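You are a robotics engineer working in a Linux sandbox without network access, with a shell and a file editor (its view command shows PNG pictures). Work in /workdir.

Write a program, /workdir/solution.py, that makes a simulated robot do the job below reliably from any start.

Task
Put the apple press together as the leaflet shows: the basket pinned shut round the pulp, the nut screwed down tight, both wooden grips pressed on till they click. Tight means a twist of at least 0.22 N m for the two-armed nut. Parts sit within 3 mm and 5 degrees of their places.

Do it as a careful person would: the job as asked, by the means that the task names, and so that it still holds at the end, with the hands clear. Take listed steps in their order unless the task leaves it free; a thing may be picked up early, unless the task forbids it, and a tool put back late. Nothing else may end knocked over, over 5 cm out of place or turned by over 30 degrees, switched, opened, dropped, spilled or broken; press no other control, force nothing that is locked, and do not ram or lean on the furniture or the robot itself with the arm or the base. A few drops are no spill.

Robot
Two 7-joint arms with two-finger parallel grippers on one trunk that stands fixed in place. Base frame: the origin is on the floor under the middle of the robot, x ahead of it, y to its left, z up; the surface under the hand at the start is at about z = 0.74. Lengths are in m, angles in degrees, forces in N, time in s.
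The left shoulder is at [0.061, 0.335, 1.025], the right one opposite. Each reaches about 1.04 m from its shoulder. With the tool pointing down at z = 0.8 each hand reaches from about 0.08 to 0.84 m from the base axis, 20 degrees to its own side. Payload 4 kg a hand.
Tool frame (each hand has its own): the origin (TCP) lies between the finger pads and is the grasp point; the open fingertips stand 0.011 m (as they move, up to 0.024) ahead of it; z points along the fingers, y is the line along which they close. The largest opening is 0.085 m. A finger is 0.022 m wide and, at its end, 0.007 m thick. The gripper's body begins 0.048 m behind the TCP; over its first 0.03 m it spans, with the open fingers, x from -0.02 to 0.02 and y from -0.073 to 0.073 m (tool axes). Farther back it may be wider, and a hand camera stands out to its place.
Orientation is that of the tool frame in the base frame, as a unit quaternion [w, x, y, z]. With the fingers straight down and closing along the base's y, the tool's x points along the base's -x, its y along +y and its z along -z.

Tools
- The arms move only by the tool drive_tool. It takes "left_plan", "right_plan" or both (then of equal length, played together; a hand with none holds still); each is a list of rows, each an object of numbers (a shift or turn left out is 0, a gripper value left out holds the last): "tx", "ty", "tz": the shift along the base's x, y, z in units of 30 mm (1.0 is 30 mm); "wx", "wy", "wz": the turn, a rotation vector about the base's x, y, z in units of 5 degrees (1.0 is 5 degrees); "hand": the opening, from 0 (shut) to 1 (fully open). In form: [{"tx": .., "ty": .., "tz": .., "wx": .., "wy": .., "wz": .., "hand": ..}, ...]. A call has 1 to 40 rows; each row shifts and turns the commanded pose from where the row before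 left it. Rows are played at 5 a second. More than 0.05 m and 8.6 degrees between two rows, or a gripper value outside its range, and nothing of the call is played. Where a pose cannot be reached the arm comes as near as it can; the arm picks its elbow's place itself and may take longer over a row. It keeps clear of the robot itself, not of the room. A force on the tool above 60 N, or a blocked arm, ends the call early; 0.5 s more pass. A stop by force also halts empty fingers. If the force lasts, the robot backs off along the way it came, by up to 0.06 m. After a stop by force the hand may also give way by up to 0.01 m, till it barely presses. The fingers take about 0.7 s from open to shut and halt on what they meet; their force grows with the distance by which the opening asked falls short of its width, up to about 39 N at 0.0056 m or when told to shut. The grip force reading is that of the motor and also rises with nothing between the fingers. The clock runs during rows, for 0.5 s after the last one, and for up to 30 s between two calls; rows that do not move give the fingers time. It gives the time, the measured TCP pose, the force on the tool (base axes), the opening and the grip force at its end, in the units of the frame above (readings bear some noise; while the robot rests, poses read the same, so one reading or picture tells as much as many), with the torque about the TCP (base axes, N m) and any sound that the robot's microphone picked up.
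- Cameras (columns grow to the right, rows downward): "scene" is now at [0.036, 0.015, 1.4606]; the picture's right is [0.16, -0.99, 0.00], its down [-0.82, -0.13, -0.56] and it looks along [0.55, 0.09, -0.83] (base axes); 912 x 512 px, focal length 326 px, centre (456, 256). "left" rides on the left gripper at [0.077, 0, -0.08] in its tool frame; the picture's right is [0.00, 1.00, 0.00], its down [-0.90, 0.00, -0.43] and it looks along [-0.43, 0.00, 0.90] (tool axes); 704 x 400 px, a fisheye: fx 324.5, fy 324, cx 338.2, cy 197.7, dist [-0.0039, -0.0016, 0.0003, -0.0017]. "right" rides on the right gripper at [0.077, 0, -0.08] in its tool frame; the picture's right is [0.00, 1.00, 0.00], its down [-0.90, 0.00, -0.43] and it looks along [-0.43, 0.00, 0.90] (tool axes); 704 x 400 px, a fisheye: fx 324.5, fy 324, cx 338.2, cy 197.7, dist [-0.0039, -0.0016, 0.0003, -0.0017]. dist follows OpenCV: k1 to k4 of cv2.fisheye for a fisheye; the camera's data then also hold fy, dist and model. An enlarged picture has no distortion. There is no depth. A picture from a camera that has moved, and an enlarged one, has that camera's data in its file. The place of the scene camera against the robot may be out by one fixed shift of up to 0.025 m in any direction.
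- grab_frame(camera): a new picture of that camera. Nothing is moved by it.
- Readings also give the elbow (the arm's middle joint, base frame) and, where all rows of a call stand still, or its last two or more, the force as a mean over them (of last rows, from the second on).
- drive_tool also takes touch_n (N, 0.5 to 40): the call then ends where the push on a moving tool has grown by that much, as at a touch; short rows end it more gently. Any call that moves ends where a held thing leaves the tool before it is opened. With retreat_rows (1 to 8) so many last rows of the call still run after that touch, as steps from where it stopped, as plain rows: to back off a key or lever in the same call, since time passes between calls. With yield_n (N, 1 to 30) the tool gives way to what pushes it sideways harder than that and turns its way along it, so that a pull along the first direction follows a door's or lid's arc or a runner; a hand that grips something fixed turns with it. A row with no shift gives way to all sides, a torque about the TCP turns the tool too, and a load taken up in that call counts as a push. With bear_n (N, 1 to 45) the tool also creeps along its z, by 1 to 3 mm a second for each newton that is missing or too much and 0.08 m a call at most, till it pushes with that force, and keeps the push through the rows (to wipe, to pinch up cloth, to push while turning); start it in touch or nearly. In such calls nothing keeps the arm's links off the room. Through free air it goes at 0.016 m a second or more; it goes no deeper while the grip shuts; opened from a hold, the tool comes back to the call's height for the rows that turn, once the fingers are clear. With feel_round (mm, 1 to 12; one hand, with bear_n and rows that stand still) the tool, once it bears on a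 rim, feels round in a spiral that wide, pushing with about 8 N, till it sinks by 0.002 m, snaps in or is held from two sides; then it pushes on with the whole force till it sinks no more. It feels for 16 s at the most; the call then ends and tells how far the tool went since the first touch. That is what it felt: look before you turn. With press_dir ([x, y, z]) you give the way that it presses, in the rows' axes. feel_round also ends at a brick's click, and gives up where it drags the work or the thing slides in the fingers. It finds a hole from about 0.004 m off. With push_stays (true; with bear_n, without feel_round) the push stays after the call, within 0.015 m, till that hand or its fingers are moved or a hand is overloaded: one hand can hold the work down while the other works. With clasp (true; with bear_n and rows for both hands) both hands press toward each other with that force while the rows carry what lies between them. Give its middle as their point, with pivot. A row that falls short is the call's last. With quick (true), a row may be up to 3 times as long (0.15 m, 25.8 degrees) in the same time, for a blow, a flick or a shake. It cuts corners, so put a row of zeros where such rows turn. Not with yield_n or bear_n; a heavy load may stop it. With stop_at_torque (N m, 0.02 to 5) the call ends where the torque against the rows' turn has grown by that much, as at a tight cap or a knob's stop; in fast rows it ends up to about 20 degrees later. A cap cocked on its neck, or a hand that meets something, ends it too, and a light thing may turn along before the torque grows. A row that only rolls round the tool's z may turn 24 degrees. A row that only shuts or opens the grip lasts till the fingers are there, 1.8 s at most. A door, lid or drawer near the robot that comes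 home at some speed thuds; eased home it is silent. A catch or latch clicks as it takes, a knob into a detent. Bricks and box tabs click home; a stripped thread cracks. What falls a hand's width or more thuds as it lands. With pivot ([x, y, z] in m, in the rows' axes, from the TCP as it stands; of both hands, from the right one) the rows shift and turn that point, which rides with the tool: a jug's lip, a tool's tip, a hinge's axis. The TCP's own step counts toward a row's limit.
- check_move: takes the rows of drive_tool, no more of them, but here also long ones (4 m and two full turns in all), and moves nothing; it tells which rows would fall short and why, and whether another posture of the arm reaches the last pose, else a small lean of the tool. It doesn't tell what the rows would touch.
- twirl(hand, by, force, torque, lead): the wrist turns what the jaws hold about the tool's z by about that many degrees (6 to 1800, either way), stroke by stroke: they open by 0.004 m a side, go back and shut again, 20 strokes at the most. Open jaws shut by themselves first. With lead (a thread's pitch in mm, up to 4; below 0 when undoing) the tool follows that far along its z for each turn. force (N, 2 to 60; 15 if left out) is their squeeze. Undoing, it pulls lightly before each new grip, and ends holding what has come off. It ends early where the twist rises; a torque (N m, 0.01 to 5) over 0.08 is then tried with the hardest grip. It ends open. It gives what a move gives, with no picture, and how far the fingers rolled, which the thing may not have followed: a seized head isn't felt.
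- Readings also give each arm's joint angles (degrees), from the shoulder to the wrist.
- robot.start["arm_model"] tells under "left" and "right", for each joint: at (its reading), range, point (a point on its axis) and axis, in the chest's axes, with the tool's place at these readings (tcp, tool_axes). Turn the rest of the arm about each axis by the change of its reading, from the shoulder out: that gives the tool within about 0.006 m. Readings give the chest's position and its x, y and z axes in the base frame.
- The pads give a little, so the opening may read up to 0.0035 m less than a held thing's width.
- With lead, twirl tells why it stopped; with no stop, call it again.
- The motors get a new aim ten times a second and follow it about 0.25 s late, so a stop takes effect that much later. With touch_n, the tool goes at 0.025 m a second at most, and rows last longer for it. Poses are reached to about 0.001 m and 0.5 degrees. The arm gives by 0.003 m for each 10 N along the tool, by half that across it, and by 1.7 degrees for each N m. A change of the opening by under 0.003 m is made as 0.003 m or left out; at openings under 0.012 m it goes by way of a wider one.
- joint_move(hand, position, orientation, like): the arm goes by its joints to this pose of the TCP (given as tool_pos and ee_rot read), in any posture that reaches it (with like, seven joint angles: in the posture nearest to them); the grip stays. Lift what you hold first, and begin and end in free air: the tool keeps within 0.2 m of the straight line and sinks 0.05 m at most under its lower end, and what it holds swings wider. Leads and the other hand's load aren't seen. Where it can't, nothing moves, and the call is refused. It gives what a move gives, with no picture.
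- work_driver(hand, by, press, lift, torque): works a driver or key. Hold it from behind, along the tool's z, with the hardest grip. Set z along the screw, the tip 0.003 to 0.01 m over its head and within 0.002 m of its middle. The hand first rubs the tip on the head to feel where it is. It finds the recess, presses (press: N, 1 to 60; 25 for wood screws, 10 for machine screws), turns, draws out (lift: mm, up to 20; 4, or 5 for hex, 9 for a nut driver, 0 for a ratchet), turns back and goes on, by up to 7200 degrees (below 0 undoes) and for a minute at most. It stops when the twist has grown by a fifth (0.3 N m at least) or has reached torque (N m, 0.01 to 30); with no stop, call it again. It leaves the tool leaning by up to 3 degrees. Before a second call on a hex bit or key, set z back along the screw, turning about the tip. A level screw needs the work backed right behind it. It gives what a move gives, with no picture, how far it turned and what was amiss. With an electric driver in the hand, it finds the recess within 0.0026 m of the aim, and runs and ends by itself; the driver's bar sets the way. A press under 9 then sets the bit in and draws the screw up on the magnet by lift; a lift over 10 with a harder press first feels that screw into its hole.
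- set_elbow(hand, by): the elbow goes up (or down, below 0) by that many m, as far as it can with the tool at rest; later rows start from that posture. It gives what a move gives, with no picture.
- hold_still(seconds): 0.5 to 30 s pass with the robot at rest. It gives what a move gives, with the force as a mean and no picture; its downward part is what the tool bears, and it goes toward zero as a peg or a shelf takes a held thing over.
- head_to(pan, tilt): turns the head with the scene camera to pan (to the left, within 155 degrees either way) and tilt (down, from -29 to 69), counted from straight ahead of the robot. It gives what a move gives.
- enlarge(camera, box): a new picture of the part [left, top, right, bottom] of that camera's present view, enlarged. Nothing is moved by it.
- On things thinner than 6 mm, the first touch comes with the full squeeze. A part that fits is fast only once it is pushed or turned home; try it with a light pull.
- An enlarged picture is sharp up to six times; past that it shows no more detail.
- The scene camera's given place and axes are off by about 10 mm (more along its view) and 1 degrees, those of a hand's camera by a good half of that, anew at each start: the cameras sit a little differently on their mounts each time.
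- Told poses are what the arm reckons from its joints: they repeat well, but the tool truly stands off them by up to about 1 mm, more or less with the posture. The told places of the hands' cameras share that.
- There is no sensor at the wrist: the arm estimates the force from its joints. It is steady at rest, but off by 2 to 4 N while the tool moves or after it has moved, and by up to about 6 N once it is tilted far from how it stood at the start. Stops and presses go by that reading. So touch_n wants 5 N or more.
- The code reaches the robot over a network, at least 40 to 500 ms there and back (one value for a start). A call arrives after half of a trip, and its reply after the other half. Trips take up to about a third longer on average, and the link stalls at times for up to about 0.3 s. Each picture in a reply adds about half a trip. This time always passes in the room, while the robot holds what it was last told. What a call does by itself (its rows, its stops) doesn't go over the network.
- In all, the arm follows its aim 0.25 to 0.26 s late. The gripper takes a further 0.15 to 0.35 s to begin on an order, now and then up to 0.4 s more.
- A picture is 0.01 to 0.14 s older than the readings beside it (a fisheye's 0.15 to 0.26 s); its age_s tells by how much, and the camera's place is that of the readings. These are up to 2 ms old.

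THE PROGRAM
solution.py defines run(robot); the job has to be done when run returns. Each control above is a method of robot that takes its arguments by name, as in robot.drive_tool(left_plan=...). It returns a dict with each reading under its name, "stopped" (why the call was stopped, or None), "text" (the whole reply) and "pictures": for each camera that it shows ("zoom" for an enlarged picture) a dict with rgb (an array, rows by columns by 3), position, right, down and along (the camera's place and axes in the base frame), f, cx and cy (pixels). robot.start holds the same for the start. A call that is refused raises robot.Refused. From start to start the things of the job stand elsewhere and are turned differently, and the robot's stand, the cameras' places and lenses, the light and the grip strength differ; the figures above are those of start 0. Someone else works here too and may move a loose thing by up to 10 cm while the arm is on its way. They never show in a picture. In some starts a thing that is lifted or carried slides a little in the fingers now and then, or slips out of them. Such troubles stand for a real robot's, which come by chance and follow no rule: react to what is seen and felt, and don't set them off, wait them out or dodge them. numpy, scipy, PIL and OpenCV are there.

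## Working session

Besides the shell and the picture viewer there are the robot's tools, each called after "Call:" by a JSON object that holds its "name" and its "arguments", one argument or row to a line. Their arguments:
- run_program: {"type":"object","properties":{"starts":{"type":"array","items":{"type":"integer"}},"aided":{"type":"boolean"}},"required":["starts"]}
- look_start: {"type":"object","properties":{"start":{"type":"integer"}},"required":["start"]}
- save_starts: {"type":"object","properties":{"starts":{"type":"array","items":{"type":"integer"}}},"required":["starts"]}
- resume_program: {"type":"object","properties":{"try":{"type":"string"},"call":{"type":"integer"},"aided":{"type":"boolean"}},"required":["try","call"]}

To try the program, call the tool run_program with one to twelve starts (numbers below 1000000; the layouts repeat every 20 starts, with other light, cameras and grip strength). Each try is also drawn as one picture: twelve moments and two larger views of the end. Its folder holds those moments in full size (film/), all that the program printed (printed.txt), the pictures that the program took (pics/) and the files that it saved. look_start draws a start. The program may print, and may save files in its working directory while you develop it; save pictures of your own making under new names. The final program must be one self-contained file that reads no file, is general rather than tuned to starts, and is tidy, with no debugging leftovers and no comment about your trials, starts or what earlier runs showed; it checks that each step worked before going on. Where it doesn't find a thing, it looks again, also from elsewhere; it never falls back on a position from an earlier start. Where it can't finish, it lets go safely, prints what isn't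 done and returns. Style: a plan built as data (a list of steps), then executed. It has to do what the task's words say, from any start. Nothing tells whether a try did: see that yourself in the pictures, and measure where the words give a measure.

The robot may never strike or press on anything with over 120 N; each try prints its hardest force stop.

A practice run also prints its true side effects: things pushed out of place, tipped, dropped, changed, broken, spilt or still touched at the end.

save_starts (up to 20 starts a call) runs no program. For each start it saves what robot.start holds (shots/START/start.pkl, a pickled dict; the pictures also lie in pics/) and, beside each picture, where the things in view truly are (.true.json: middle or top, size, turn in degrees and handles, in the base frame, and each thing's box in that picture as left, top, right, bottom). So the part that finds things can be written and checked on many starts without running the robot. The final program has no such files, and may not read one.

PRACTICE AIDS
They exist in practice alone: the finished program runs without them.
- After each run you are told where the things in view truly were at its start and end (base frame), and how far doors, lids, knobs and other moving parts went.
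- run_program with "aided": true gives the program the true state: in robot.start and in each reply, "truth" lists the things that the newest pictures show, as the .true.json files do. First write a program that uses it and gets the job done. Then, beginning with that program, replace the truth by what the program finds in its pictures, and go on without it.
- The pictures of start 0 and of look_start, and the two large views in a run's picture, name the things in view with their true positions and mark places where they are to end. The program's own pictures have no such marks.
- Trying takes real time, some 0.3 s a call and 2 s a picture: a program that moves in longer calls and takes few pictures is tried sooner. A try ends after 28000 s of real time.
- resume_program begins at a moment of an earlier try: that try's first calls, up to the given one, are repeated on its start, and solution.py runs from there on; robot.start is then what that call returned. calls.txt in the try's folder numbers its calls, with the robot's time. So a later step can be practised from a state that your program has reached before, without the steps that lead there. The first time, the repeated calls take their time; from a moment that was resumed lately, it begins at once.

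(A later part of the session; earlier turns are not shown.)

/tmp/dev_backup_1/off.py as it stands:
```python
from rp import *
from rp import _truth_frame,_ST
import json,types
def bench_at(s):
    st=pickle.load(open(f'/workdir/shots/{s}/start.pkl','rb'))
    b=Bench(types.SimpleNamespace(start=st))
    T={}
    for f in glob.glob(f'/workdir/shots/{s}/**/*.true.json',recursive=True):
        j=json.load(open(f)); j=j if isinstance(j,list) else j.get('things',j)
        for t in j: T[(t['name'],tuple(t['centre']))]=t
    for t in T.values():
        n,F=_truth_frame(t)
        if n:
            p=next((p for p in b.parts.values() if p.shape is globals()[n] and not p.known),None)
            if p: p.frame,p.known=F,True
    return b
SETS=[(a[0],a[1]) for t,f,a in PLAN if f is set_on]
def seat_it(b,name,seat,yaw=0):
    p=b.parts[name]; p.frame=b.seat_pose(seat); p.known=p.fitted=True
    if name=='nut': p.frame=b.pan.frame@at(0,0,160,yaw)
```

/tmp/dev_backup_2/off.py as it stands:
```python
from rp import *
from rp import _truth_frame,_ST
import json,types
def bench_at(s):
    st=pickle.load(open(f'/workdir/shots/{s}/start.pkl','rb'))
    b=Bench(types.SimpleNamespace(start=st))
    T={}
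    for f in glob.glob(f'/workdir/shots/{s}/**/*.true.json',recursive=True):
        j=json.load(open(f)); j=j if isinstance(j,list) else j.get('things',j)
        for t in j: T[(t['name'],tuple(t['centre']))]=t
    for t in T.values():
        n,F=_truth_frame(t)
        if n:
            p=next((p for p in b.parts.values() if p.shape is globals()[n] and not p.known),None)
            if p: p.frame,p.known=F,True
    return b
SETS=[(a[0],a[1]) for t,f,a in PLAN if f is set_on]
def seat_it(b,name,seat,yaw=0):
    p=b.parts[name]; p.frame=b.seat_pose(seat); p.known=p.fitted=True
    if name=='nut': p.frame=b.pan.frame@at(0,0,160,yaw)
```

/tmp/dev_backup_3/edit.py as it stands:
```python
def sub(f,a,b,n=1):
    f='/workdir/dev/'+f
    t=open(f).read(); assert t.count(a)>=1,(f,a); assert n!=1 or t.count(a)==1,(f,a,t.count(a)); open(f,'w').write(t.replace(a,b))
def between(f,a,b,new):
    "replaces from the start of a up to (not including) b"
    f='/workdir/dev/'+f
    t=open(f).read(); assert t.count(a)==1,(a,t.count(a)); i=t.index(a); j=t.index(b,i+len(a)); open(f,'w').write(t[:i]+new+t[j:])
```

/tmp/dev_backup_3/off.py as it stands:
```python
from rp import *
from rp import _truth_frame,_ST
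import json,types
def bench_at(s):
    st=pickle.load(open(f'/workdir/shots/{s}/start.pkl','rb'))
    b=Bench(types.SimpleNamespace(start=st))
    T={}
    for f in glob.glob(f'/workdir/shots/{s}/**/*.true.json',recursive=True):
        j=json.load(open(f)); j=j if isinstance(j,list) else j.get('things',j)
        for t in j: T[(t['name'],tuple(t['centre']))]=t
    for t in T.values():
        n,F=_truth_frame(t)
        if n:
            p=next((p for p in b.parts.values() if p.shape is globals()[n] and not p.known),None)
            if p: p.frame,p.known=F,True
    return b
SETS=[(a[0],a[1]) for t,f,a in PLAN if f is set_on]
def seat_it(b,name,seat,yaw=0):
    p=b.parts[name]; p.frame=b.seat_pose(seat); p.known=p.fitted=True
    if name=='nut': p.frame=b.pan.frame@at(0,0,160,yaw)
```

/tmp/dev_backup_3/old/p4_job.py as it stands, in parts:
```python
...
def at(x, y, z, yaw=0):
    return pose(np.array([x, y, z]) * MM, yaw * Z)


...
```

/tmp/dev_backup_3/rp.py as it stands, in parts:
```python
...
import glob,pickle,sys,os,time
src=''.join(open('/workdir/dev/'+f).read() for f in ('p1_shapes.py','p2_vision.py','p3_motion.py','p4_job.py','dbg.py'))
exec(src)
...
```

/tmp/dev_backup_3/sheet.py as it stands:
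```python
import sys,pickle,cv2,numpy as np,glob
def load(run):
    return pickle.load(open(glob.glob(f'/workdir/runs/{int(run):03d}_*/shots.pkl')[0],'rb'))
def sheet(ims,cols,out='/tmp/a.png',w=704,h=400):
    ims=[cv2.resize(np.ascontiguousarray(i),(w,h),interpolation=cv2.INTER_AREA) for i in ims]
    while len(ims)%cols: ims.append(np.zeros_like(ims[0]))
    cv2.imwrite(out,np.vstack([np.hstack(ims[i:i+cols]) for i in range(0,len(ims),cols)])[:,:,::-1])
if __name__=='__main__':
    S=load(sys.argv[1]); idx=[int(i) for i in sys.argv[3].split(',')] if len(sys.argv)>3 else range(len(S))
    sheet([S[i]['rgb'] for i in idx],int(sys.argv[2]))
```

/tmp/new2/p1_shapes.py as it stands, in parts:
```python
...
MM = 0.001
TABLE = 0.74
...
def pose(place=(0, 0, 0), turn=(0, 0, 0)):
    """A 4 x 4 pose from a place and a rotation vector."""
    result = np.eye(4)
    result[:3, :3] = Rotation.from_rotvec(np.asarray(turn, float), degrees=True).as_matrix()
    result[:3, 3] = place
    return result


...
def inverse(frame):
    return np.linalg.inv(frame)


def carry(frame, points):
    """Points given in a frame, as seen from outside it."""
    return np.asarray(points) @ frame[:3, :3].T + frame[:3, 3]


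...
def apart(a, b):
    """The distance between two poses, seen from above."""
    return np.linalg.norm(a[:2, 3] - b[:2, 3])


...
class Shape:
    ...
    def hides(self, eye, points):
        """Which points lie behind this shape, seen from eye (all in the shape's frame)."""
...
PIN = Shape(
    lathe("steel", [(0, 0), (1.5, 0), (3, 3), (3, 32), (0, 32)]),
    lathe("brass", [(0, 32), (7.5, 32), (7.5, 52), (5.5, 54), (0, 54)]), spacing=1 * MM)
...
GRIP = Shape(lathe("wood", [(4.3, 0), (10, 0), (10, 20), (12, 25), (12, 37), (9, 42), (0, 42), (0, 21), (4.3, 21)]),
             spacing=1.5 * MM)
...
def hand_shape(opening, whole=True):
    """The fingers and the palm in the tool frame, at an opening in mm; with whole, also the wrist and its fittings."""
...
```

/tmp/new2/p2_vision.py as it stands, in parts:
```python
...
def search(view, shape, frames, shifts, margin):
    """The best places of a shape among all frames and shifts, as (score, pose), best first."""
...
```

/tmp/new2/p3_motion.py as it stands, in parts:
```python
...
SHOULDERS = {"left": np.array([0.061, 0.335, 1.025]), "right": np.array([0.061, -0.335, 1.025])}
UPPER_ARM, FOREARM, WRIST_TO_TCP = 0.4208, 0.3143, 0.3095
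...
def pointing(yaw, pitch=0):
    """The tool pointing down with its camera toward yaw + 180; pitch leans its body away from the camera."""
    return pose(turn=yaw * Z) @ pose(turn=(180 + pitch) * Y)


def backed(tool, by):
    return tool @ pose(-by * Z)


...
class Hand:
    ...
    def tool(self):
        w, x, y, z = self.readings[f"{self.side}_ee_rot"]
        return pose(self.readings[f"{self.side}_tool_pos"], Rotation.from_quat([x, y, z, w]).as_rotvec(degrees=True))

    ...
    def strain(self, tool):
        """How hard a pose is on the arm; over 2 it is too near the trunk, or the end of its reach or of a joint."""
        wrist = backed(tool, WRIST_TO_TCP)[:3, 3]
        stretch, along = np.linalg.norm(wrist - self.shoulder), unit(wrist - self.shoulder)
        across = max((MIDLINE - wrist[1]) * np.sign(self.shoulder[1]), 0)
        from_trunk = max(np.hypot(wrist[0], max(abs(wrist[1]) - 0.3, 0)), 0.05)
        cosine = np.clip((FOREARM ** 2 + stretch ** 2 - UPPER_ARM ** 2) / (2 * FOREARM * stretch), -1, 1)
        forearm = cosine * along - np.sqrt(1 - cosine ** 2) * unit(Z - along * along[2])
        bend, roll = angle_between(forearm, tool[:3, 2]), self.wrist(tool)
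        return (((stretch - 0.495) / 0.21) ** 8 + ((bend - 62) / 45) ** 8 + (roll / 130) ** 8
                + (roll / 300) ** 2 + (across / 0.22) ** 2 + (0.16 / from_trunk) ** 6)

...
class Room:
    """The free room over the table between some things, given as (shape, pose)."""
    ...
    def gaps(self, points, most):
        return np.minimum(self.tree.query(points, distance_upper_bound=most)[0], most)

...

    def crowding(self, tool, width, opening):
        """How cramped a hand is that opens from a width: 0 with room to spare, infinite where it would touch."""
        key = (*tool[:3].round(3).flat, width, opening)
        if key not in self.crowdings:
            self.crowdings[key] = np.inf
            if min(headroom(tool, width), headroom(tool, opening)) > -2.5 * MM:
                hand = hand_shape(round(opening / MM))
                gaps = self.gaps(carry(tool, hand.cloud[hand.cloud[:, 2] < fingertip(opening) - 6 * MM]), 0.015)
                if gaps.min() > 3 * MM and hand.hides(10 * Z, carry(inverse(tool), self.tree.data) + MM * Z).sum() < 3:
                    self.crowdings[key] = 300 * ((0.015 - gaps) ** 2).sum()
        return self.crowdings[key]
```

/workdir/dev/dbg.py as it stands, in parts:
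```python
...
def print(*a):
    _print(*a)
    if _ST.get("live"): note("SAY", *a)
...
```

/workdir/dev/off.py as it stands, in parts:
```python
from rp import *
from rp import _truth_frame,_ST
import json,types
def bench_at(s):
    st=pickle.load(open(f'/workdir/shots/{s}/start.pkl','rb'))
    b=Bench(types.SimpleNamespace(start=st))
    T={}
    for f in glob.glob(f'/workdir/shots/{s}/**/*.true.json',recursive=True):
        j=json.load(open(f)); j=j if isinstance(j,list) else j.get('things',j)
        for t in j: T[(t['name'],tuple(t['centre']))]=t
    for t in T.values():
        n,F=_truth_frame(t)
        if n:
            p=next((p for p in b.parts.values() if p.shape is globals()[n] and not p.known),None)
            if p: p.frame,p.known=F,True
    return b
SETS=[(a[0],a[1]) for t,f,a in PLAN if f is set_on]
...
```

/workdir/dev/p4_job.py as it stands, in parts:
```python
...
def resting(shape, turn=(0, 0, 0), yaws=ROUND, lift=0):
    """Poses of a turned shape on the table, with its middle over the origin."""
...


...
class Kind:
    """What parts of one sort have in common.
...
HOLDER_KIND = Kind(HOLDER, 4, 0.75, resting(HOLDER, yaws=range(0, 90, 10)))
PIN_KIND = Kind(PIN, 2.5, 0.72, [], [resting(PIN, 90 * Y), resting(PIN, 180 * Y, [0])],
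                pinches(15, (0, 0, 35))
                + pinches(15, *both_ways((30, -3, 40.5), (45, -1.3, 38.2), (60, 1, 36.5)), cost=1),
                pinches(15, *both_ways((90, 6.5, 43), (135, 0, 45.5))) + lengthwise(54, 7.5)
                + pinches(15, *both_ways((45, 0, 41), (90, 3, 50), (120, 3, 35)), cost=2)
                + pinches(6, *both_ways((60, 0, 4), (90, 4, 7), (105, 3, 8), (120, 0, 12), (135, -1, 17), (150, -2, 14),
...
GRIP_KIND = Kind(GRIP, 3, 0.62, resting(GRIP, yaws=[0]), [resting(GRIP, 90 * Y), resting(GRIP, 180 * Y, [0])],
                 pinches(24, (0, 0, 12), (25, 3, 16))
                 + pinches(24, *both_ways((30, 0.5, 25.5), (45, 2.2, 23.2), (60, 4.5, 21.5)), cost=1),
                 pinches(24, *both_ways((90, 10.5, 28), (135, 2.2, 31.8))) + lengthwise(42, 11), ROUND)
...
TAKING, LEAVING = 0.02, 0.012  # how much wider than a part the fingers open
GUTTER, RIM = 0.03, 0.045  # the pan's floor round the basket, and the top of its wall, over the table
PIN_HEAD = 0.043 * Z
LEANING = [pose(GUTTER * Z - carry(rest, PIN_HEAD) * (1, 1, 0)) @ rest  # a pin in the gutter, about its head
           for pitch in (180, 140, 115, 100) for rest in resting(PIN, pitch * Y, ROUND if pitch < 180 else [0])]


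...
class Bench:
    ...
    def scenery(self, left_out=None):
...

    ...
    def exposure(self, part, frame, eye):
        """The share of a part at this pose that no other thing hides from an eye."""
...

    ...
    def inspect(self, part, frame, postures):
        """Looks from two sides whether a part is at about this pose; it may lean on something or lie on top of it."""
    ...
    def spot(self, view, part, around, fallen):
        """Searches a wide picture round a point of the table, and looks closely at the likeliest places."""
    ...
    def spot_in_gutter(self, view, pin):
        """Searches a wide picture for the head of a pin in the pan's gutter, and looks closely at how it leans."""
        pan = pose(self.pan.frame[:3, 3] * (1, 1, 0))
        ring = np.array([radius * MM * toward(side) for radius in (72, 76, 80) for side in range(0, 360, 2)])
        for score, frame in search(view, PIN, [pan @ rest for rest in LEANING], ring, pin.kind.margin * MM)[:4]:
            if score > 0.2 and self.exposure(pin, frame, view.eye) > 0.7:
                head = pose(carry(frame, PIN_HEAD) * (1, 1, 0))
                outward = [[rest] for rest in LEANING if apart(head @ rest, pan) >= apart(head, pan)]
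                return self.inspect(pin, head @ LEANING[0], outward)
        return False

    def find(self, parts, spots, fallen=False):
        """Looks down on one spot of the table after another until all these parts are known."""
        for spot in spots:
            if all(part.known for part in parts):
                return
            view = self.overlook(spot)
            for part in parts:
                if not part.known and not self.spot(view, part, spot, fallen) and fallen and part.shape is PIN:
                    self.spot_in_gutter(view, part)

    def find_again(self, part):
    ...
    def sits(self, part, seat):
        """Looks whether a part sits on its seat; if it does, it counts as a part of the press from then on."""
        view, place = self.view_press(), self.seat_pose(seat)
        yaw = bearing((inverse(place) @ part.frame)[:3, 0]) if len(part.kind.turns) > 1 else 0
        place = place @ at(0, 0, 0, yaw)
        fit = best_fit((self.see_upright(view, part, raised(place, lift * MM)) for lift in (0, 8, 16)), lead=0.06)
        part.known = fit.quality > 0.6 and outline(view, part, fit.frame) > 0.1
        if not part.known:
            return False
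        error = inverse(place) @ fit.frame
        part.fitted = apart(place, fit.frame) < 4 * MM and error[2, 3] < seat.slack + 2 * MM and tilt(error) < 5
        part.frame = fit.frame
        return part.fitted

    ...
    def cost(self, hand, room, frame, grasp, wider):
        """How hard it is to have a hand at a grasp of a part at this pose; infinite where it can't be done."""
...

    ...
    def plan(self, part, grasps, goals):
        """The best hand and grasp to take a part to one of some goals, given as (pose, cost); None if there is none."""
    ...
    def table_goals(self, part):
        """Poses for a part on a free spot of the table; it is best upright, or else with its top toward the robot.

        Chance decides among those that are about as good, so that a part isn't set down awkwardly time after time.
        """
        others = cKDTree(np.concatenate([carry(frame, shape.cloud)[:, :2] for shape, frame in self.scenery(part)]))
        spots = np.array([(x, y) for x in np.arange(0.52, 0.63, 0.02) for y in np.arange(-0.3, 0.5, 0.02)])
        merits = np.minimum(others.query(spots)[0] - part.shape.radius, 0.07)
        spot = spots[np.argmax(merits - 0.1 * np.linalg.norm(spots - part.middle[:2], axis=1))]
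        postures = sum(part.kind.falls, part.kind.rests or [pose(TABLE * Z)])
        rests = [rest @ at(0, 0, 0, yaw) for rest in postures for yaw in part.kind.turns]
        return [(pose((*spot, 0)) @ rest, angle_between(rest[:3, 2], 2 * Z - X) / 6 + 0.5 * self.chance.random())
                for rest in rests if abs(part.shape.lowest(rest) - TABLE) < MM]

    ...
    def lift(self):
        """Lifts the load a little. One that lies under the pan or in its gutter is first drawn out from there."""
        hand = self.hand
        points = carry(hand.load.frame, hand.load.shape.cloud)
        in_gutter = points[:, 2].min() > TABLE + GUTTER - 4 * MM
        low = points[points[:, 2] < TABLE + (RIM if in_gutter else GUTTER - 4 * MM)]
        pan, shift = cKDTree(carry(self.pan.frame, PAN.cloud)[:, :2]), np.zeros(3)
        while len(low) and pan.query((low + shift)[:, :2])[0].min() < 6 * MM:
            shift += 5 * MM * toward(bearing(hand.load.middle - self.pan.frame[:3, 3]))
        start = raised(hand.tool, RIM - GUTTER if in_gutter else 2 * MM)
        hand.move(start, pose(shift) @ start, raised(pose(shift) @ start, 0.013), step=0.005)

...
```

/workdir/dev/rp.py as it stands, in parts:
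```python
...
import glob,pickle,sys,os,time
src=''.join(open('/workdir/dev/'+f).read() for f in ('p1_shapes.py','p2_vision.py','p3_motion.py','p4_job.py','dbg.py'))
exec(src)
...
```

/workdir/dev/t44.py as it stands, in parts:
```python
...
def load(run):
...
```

```bash
cd /workdir/dev && python - <<'EOF'
from edit import *
f='p4_job.py'
sub(f,'''PIN_KIND = Kind(PIN, 2.5, 0.72, [], [resting(PIN, 90 * Y), resting(PIN, 180 * Y, [0])],
''','''PIN_KIND = Kind(PIN, 2.5, 0.72, [], [resting(PIN, 90 * Y), resting(PIN, 180 * Y, [0]), resting(PIN, yaws=[0])],
''')
sub(f,'''        postures = sum(part.kind.falls, part.kind.rests or [pose(TABLE * Z)])
        rests = [rest @ at(0, 0, 0, yaw) for rest in postures for yaw in part.kind.turns]
''','''        rests = [rest @ at(0, 0, 0, yaw) for rest in sum(part.kind.falls, part.kind.rests) for yaw in part.kind.turns]
''')
sub(f,'''"""Lifts the load a little. One that lies under the pan or in its gutter is first drawn out from there."""''','''"""Lifts the load a little. One under the pan, or a pin in its gutter, is first drawn out from there."""''')
sub(f,'in_gutter = points[:, 2].min()','in_gutter = hand.load.shape is PIN and points[:, 2].min()')
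EOF
cat > t49.py <<'EOF'
from off import *
b=bench_at(2); room=Room([])
for nm,K,S in (('pin',PIN_KIND,PIN),('grip',GRIP_KIND,GRIP)):
  print(nm,'head toward robot +-30 (5 yaws): L/R = hand, x = only the crossing hand near the other shoulder')
  for x in (.52,.56,.60,.64):
    row=[]
    for y in np.arange(-.3,.5,.08):
        s=''
        for yaw in (150,165,180,195,210):
            F=pose((x,y,0))@resting(S,90*Y,[yaw])[0]; best=(np.inf,'.')
            for h in b.hands.values():
                for g in K.grasps:
                    c=b.cost(h,room,F,g,TAKING)
                    if c<np.inf:
                        w=backed(F@g.tool@pose(-.06*Z),WRIST_TO_TCP)[:3,3]; near=np.linalg.norm(w-h.shoulder*(1,-1,1))<.25
                        best=min(best,(c+10*near,'x' if near else h.side[0].upper()))
            s+=best[1]
        row.append(s)
    print(x,' '.join(row))
EOF
python t49.py
```

```text
pin head toward robot +-30 (5 yaws): L/R = hand, x = only the crossing hand near the other shoulder
0.52 RRRRR RRR.R RRRL. RRRRL RRRRR RRRRR RRRRR LLRRR LL.LR LLLLL
0.56 RR..R RRL.R RRRL. RRRRR RRRRR RRRRR RRRRR L.RRR LL.LR LL..L
0.6 RR.RR RRRRR RRRRR LRRRR RRRRR LLRRR LLLRR LLLLL LL.LL LLLLL
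0.64 RRRRR RRRRR RRRRR LRRRR LLRRR LLRRR LLLRR LLLLL LLLLL LLLLL
grip head toward robot +-30 (5 yaws): L/R = hand, x = only the crossing hand near the other shoulder
0.52 RR.RR RRR.R RRRL. RRRRR RRRRR RRRRR RRRRR LxRRR LL.LR LLL.L
0.56 RR..R RRL.R RRRRR RRRRR RRRRR LRRRR LRRRR L.RRR LL.xL LL..L
0.6 RRRRR RRRRR RRRRR LRRRR RRRRR LLRRR LLLRR LLLLL LLLLL LLLLL
0.64 RRRRR RRRRR RRRRR LRRRR LLRRR LLLRR LLLLR LLLLL LLLLL LLLLL
```

```bash
cd /workdir/dev && python - <<'EOF'
from edit import *
f='p3_motion.py'
sub(f,'''        cosine = np.clip((FOREARM''','''        from_other_arm = np.linalg.norm(wrist - self.shoulder * (1, -1, 1))
        cosine = np.clip((FOREARM''')
sub(f,'(0.16 / from_trunk) ** 6)','(0.16 / from_trunk) ** 6 + (0.22 / from_other_arm) ** 6)')
sub(f,'''"""How hard a pose is on the arm; over 2 it is too near the trunk, or the end of its reach or of a joint."""''','''"""How hard a pose is on the arm; over 2 it is too near the robot, or the end of its reach or of a joint."""''')
sub(f,'''        """How cramped a hand is that opens from a width: 0 with room to spare, infinite where it would touch."""''','''        """How cramped a hand is that opens from a width: 0 with room to spare, infinite where it can't get in."""''')
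sub(f,'''                if gaps.min() > 3 * MM and hand.hides(10 * Z, carry(inverse(tool), self.tree.data) + MM * Z).sum() < 3:
                    self.crowdings[key] = 300 * ((0.015 - gaps) ** 2).sum()
        return self.crowdings[key]''','''                if gaps.min() > 3 * MM and not self.bars(hand, tool):
                    self.crowdings[key] = 300 * ((0.015 - gaps) ** 2).sum()
        return self.crowdings[key]''')
sub(f,'''    def crowding(self''','''    def bars(self, hand, tool):
        """Whether things stand in the way of a hand's shape that comes to this pose, fingertips first."""
        return hand.hides(10 * Z, carry(inverse(tool), self.tree.data) + MM * Z).sum() > 2

    def crowding(self''')
f='p4_job.py'
sub(f,'''                if not part.known and not self.spot(view, part, spot, fallen) and fallen and part.shape is PIN:
                    self.spot_in_gutter(view, part)
''','''                if not part.known:
                    self.spot(view, part, spot, fallen)
                if not part.known and fallen and part.shape is PIN:
                    self.spot_in_gutter(view, part)
''')
sub(f,'''        for score, frame in search(view, PIN, [pan @ rest for rest in LEANING], ring, pin.kind.margin * MM)[:4]:
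            if score > 0.2 and self.exposure(pin, frame, view.eye) > 0.7:
                head = pose(carry(frame, PIN_HEAD) * (1, 1, 0))
                outward = [[rest] for rest in LEANING if apart(head @ rest, pan) >= apart(head, pan)]
                return self.inspect(pin, head @ LEANING[0], outward)
        return False
''','''        for score, frame in search(view, PIN, [pan @ rest for rest in LEANING], ring, pin.kind.margin * MM)[:4]:
            if score > 0.2 and self.exposure(pin, frame, view.eye) > 0.7:
                head = pose(carry(frame, PIN_HEAD) * (1, 1, 0))
                outward = [[rest] for rest in LEANING if apart(head @ rest, pan) > apart(head, pan) - MM]
                return self.inspect(pin, head @ LEANING[0], outward)
        return False
''')
sub(f,'''PIN_HEAD = 0.043 * Z
LEANING = [pose(GUTTER * Z - carry(rest, PIN_HEAD) * (1, 1, 0)) @ rest  # a pin in the gutter, about its head
''','''PIN_HEAD = 0.043 * Z
# Poses of a pin that has its head in the gutter, over the origin; the first one stands straight.
LEANING = [pose(GUTTER * Z - carry(rest, PIN_HEAD) * (1, 1, 0)) @ rest
''')
EOF
cat p1_shapes.py p2_vision.py p3_motion.py p4_job.py > cand_v2.py; awk 'length>120' cand_v2.py; python -m pyflakes cand_v2.py; wc -l cand_v2.py; python t10.py > /tmp/t10_new.txt; diff /tmp/t10_old.txt /tmp/t10_new.txt | grep -c '^>'; grep -c NONE /tmp/t10_new.txt; diff <(sed 's/ [0-9.]*\/[0-9.]*//g' /tmp/t10_old.txt) <(sed 's/ [0-9.]*\/[0-9.]*//g' /tmp/t10_new.txt) | head -8; cat t11.py | head -30
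```

```text
1447 cand_v2.py
12
0
7c7
< 5 l25 | r25 | l0 | l0 | r25 | r0 | r0 | r0 | l0 | r25 | r0
---
> 5 l25 | r25 | l0 | l0 | r25 | r0 | r0 | r0 | r0 | r25 | r0
18c18
< 16 l25 | r25 | l0 | l0 | r25 | l0 | r0 | r0 | l0 | r25 | r0
---
> 16 l25 | l25 | l0 | l0 | r25 | l0 | r0 | r0 | l0 | r25 | r0
from off import *
import sys
rng=np.random.default_rng(0)
for target in sys.argv[1:]:
  for fi in range(len(KINDS[target].falls)):
    out=[]
    for s in range(0,20,1):
        b=bench_at(s)
        for name,seat in SETS:
            if name==target: break
            seat_it(b,name,seat,s*37)
        p=b.parts[name]; room=Room(b.scenery(p))
        while True:
            k=rng.random(); xy=p.middle[:2]*k+b.pan.frame[:2,3]*(1-k)+rng.normal(0,.04,2)
            F=pose((*xy,0),rng.uniform(0,360)*Z*(len(p.kind.falls[fi])>1))@p.kind.falls[fi][0]
            if room.gaps(carry(F,p.shape.cloud),.02).min()>.003 and apart(pose((*xy,0)),b.pan.frame)>.1: break
        p.frame=F; t0=time.time(); r=''
        for _ in range(3):
            c=b.plan(p,p.kind.grasps,b.seat_goals(p,seat))
            if c: r+='D%s%.0f'%(c[0].side[0],180-tilt(c[1].tool)); break
            G=b.table_goals(p); c=b.plan(p,[*p.kind.grasps,*p.kind.aids],G)
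            if not c: r+='NONE'; break
            h,g=c; room=Room(b.scenery(p)); p.frame=min(G,key=lambda x:x[1]+b.cost(h,room,x[0],g,LEAVING))[0]; r+='a%.0f>%.0f,'%(180-tilt(g.tool),tilt(p.frame))
        out.append('%s(r%.0f %.0fs)'%(r,apart(pose((*xy,0)),b.pan.frame)*1000,time.time()-t0))
    print(target,fi,' '.join(out))
python3.13: No module named pyflakes
```

```bash
cd /workdir/dev && mkdir -p /tmp/old_env && cp off.py t11.py sheet.py dbg.py /tmp/old_env/ && cp /tmp/dev_backup_4/p[1-4]_*.py /tmp/old_env/ && sed "s#/workdir/dev/#/tmp/old_env/#" rp.py > /tmp/old_env/rp.py && sumup() { awk '{n=0;d=0;for(i=1;i<=NF;i++){if($i~/NONE/)n++; if($i~/D[lr]/)d++}; print $1,$2,$3,"done",d,"none",n}' | tr '\n' ';'; echo; }; for t in "black-eyed half" "red-eyed half" "second pin" "first spacer" "nut" "second grip"; do (cd /tmp/old_env; timeout 550 python t11.py "$t" | sumup | sed 's/^/OLD /' > "/tmp/o_$t.txt") & (timeout 550 python t11.py "$t" | sumup | sed 's/^/NEW /' > "/tmp/n_$t.txt") & done; wait; for t in "black-eyed half" "red-eyed half" "second pin" "first spacer" "nut" "second grip"; do cat "/tmp/o_$t.txt" "/tmp/n_$t.txt" | sed 's/[^ ]*(r[0-9]*//g'; done; cp cand_v2.py ../solution.py; md5sum ../solution.py
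```

```text
OLD black-eyed half 0 done 20 none 0;black-eyed half 1 done 18 none 0;
NEW 
OLD red-eyed half 0 done 19 none 0;red-eyed half 1 done 20 none 0;
NEW 
OLD second pin 0 done 20 none 0;second pin 1 done 20 none 0;
NEW 
OLD first spacer 0 done 19 none 0;
NEW 
OLD nut 0  done 19 none 1;
NEW 
OLD second grip 0 done 20 none 0;second grip 1 done 20 none 0;
NEW 
94888ee63945f2b95f5341772bdc9256  ../solution.py
```

```bash
cd /workdir/dev && nproc; cat > t50.py <<'EOF'
from off import *
b=bench_at(3)
for name,seat in SETS[:2]: seat_it(b,name,seat)
for nm in ('first pin','second grip','first spacer'):
    p=b.parts[nm]; p.frame=pose((.6,.3,0))@p.kind.falls[0][2]; t0=time.time(); c=b.plan(p,[*p.kind.grasps,*p.kind.aids],b.table_goals(p)); print(nm,bool(c),'%.1f'%(time.time()-t0),end='; ')
room=Room(b.scenery(p)); print(len(room.tree.data))
if hasattr(room,'bars'):
    t0=time.time(); [room.bars(hand_shape(35),pose((.6,.3,.76))@pointing(180)) for _ in range(20)]; print((time.time()-t0)/20)
EOF
python t50.py; cp t50.py /tmp/old_env/; cd /tmp/old_env; python t50.py
```

```text
2Traceback (most recent call last):
  File "/workdir/dev/t50.py", line 5, in <module>
    p=b.parts[nm]; p.frame=pose((.6,.3,0))@p.kind.falls[0][2]; t0=time.time(); c=b.plan(p,[*p.kind.grasps,*p.kind.aids],b.table_goals(p)); print(nm,bool(c),'%.1f'%(time.time()-t0),end='; ')
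                                                                                                                                           ~~~~~^^^^^^^^^^^^^^^^^^^^^^^^^^^^^^^^^^^^^^^^^^^^^
TypeError: print() got an unexpected keyword argument 'end'
Traceback (most recent call last):
  File "/tmp/old_env/t50.py", line 5, in <module>
    p=b.parts[nm]; p.frame=pose((.6,.3,0))@p.kind.falls[0][2]; t0=time.time(); c=b.plan(p,[*p.kind.grasps,*p.kind.aids],b.table_goals(p)); print(nm,bool(c),'%.1f'%(time.time()-t0),end='; ')
                                                                                                                                           ~~~~~^^^^^^^^^^^^^^^^^^^^^^^^^^^^^^^^^^^^^^^^^^^^^
TypeError: print() got an unexpected keyword argument 'end'
```

```bash
cd /workdir/dev && sed -i "s/,end='; ')/)/" t50.py && cp t50.py /tmp/old_env/ && python t50.py | tr '\n' ';'; echo; (cd /tmp/old_env; python t50.py | tr '\n' ';'); echo; sumup() { awk '{n=0;d=0;for(i=1;i<=NF;i++){if($i~/NONE/)n++; if($i~/D[lr]/)d++}; print $1,$2,$3,"done",d,"none",n}' | sed 's/[^ ]*(r[0-9]*//g' | tr '\n' ';'; echo; }; (timeout 520 python -u t11.py "black-eyed half" "red-eyed half" "nut" | sumup) & (timeout 520 python -u t11.py "first spacer" "second grip" "second pin" | sumup); wait
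```

```text
first pin True 1.1;second grip True 0.8;first spacer True 0.7;13103;0.004656171798706055;
first pin True 0.6;second grip True 0.6;first spacer True 0.5;11044;
black-eyed half 0 done 20 none 0;black-eyed half 1 done 15 none 0;red-eyed half 0 done 20 none 0;red-eyed half 1 done 20 none 0;nut 0  done 18 none 1;
first spacer 0 done 18 none 1;second grip 0 done 20 none 0;second grip 1 done 20 none 0;second pin 0 done 18 none 0;second pin 1 done 15 none 0;second pin 2 done 20 none 0;
```

```bash
cd /workdir/dev && show() { sed 's/ [0-9]*s)/)/g' | tr ' ' '\n' | grep -E ',|NONE' | sed 's/D\([lr]\)[0-9]*/D/' | sed 's/(r[0-9]*)//' | sort | uniq -c | sort -rn | awk '{printf "%s×%s ", $1, $2} END {print ""}'; }; (timeout 500 python -u t11.py "second pin" > /tmp/n1.txt; timeout 200 python -u t11.py "black-eyed half" > /tmp/n2.txt) & (cd /tmp/old_env; timeout 500 python -u t11.py "second pin" > /tmp/o1.txt; timeout 200 python -u t11.py "black-eyed half" > /tmp/o2.txt); wait; for f in o1 n1 o2 n2; do for i in 1 2; do echo -n "$f $i: "; sed -n ${i}p /tmp/$f.txt | show; done; done
```

```text
o1 1: 4×a90>90,D 1×a90>90,a90>90,D 
o1 2: 16×a135>90,D 4×a135>90,a90>90,D 
n1 1: 4×a90>90,D 1×a90>90,a90>90,a90>90, 1×a90>90,a90>90,D 
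n1 2: 7×a135>90,D 4×a105>90,D 2×a105>90,a90>90,a90>90, 2×a105>90,a60>0,D 1×a135>90,a90>90,a45>0, 1×a135>90,a90>90,D 1×a120>90,a90>90,a90>90, 1×a120>90,D 1×a105>90,a90>90,D 
o2 1: 13×a45>0,D 6×a90>90,a45>0,D 1×a45>0,a0>0,D 
o2 2: 12×a45>0,D 6×a90>90,a45>0,D 1×a90>90,a90>90,a90>90, 1×a90>90,a90>90,a45>0, 
n2 1: 12×a45>0,D 7×a90>90,a45>0,D 1×a45>0,a0>0,D 
n2 2: 11×a45>0,D 5×a90>90,a90>90,a90>90, 4×a90>90,a45>0,D 
```

```bash
cd /workdir/dev && python - <<'EOF'
from edit import *
sub('p4_job.py','''        spots = np.array([(x, y) for x in np.arange(0.52, 0.63, 0.02) for y in np.arange(-0.3, 0.5, 0.02)])
''','''        spots = np.array([(x, y) for x in np.arange(0.52, 0.65, 0.02) for y in np.arange(-0.3, 0.5, 0.02)
                          if all(np.linalg.norm((x, y) - shoulder[:2]) > 0.55 for shoulder in SHOULDERS.values())])
''')
EOF
cat > show.sh <<'EOF'
while read l; do echo -n "$(echo $l | cut -d' ' -f1-3 | sed 's/[^ ]*(r[0-9]*//'): "; echo $l | sed 's/ [0-9]*s)/)/g' | tr ' ' '\n' | grep -E ',|NONE' | sed 's/D\([lr]\)[0-9]*/D/; s/(r[0-9]*)//; s/a[0-9]*>/>/g' | sort | uniq -c | sort -rn | awk '{printf "%s×%s ", $1, $2} END {print ""}'; done
EOF
(timeout 560 python -u t11.py "second pin" "second grip" "first spacer" | sh show.sh > /tmp/n1.txt) & (timeout 560 python -u t11.py "black-eyed half" "red-eyed half" nut | sh show.sh > /tmp/n2.txt); wait; cat /tmp/n1.txt /tmp/n2.txt
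```

```text
second pin 0: 6×>90,D 
second pin 1: 19×>90,D 1×>90,>0,D 
second pin 2: 
second grip 0: 5×>90,D 
second grip 1: 14×>90,D 6×>90,>90,D 
first spacer 0: 13×>0,D 6×>90,>0,D 1×>90,>90,>0, 
black-eyed half 0: 12×>0,D 7×>90,>0,D 1×>0,>0,D 
black-eyed half 1: 10×>0,D 9×>90,>0,D 1×>90,>0,>0, 
red-eyed half 0: 13×>0,D 6×>90,>0,D 1×>0,>0,D 
red-eyed half 1: 13×>0,D 6×>90,>0,D 1×>0,>0,D 
nut 0 : 13×>0,D 5×>90,>0,D 1×NONE 1×>90,>90,>0, 
```

```bash
cd /workdir/dev && cat p1_shapes.py p2_vision.py p3_motion.py p4_job.py > cand_v2.py && awk 'length>120' cand_v2.py; mkdir -p /tmp/dev_backup_5 && cp p[1-4]_*.py /tmp/dev_backup_5/ && cp cand_v2.py ../solution.py && cd .. && python -c "import solution; print(len(solution.PLAN))" && md5sum solution.py
```

```text
18
91fbf49303cdb63db75a323a260ed957  solution.py
```

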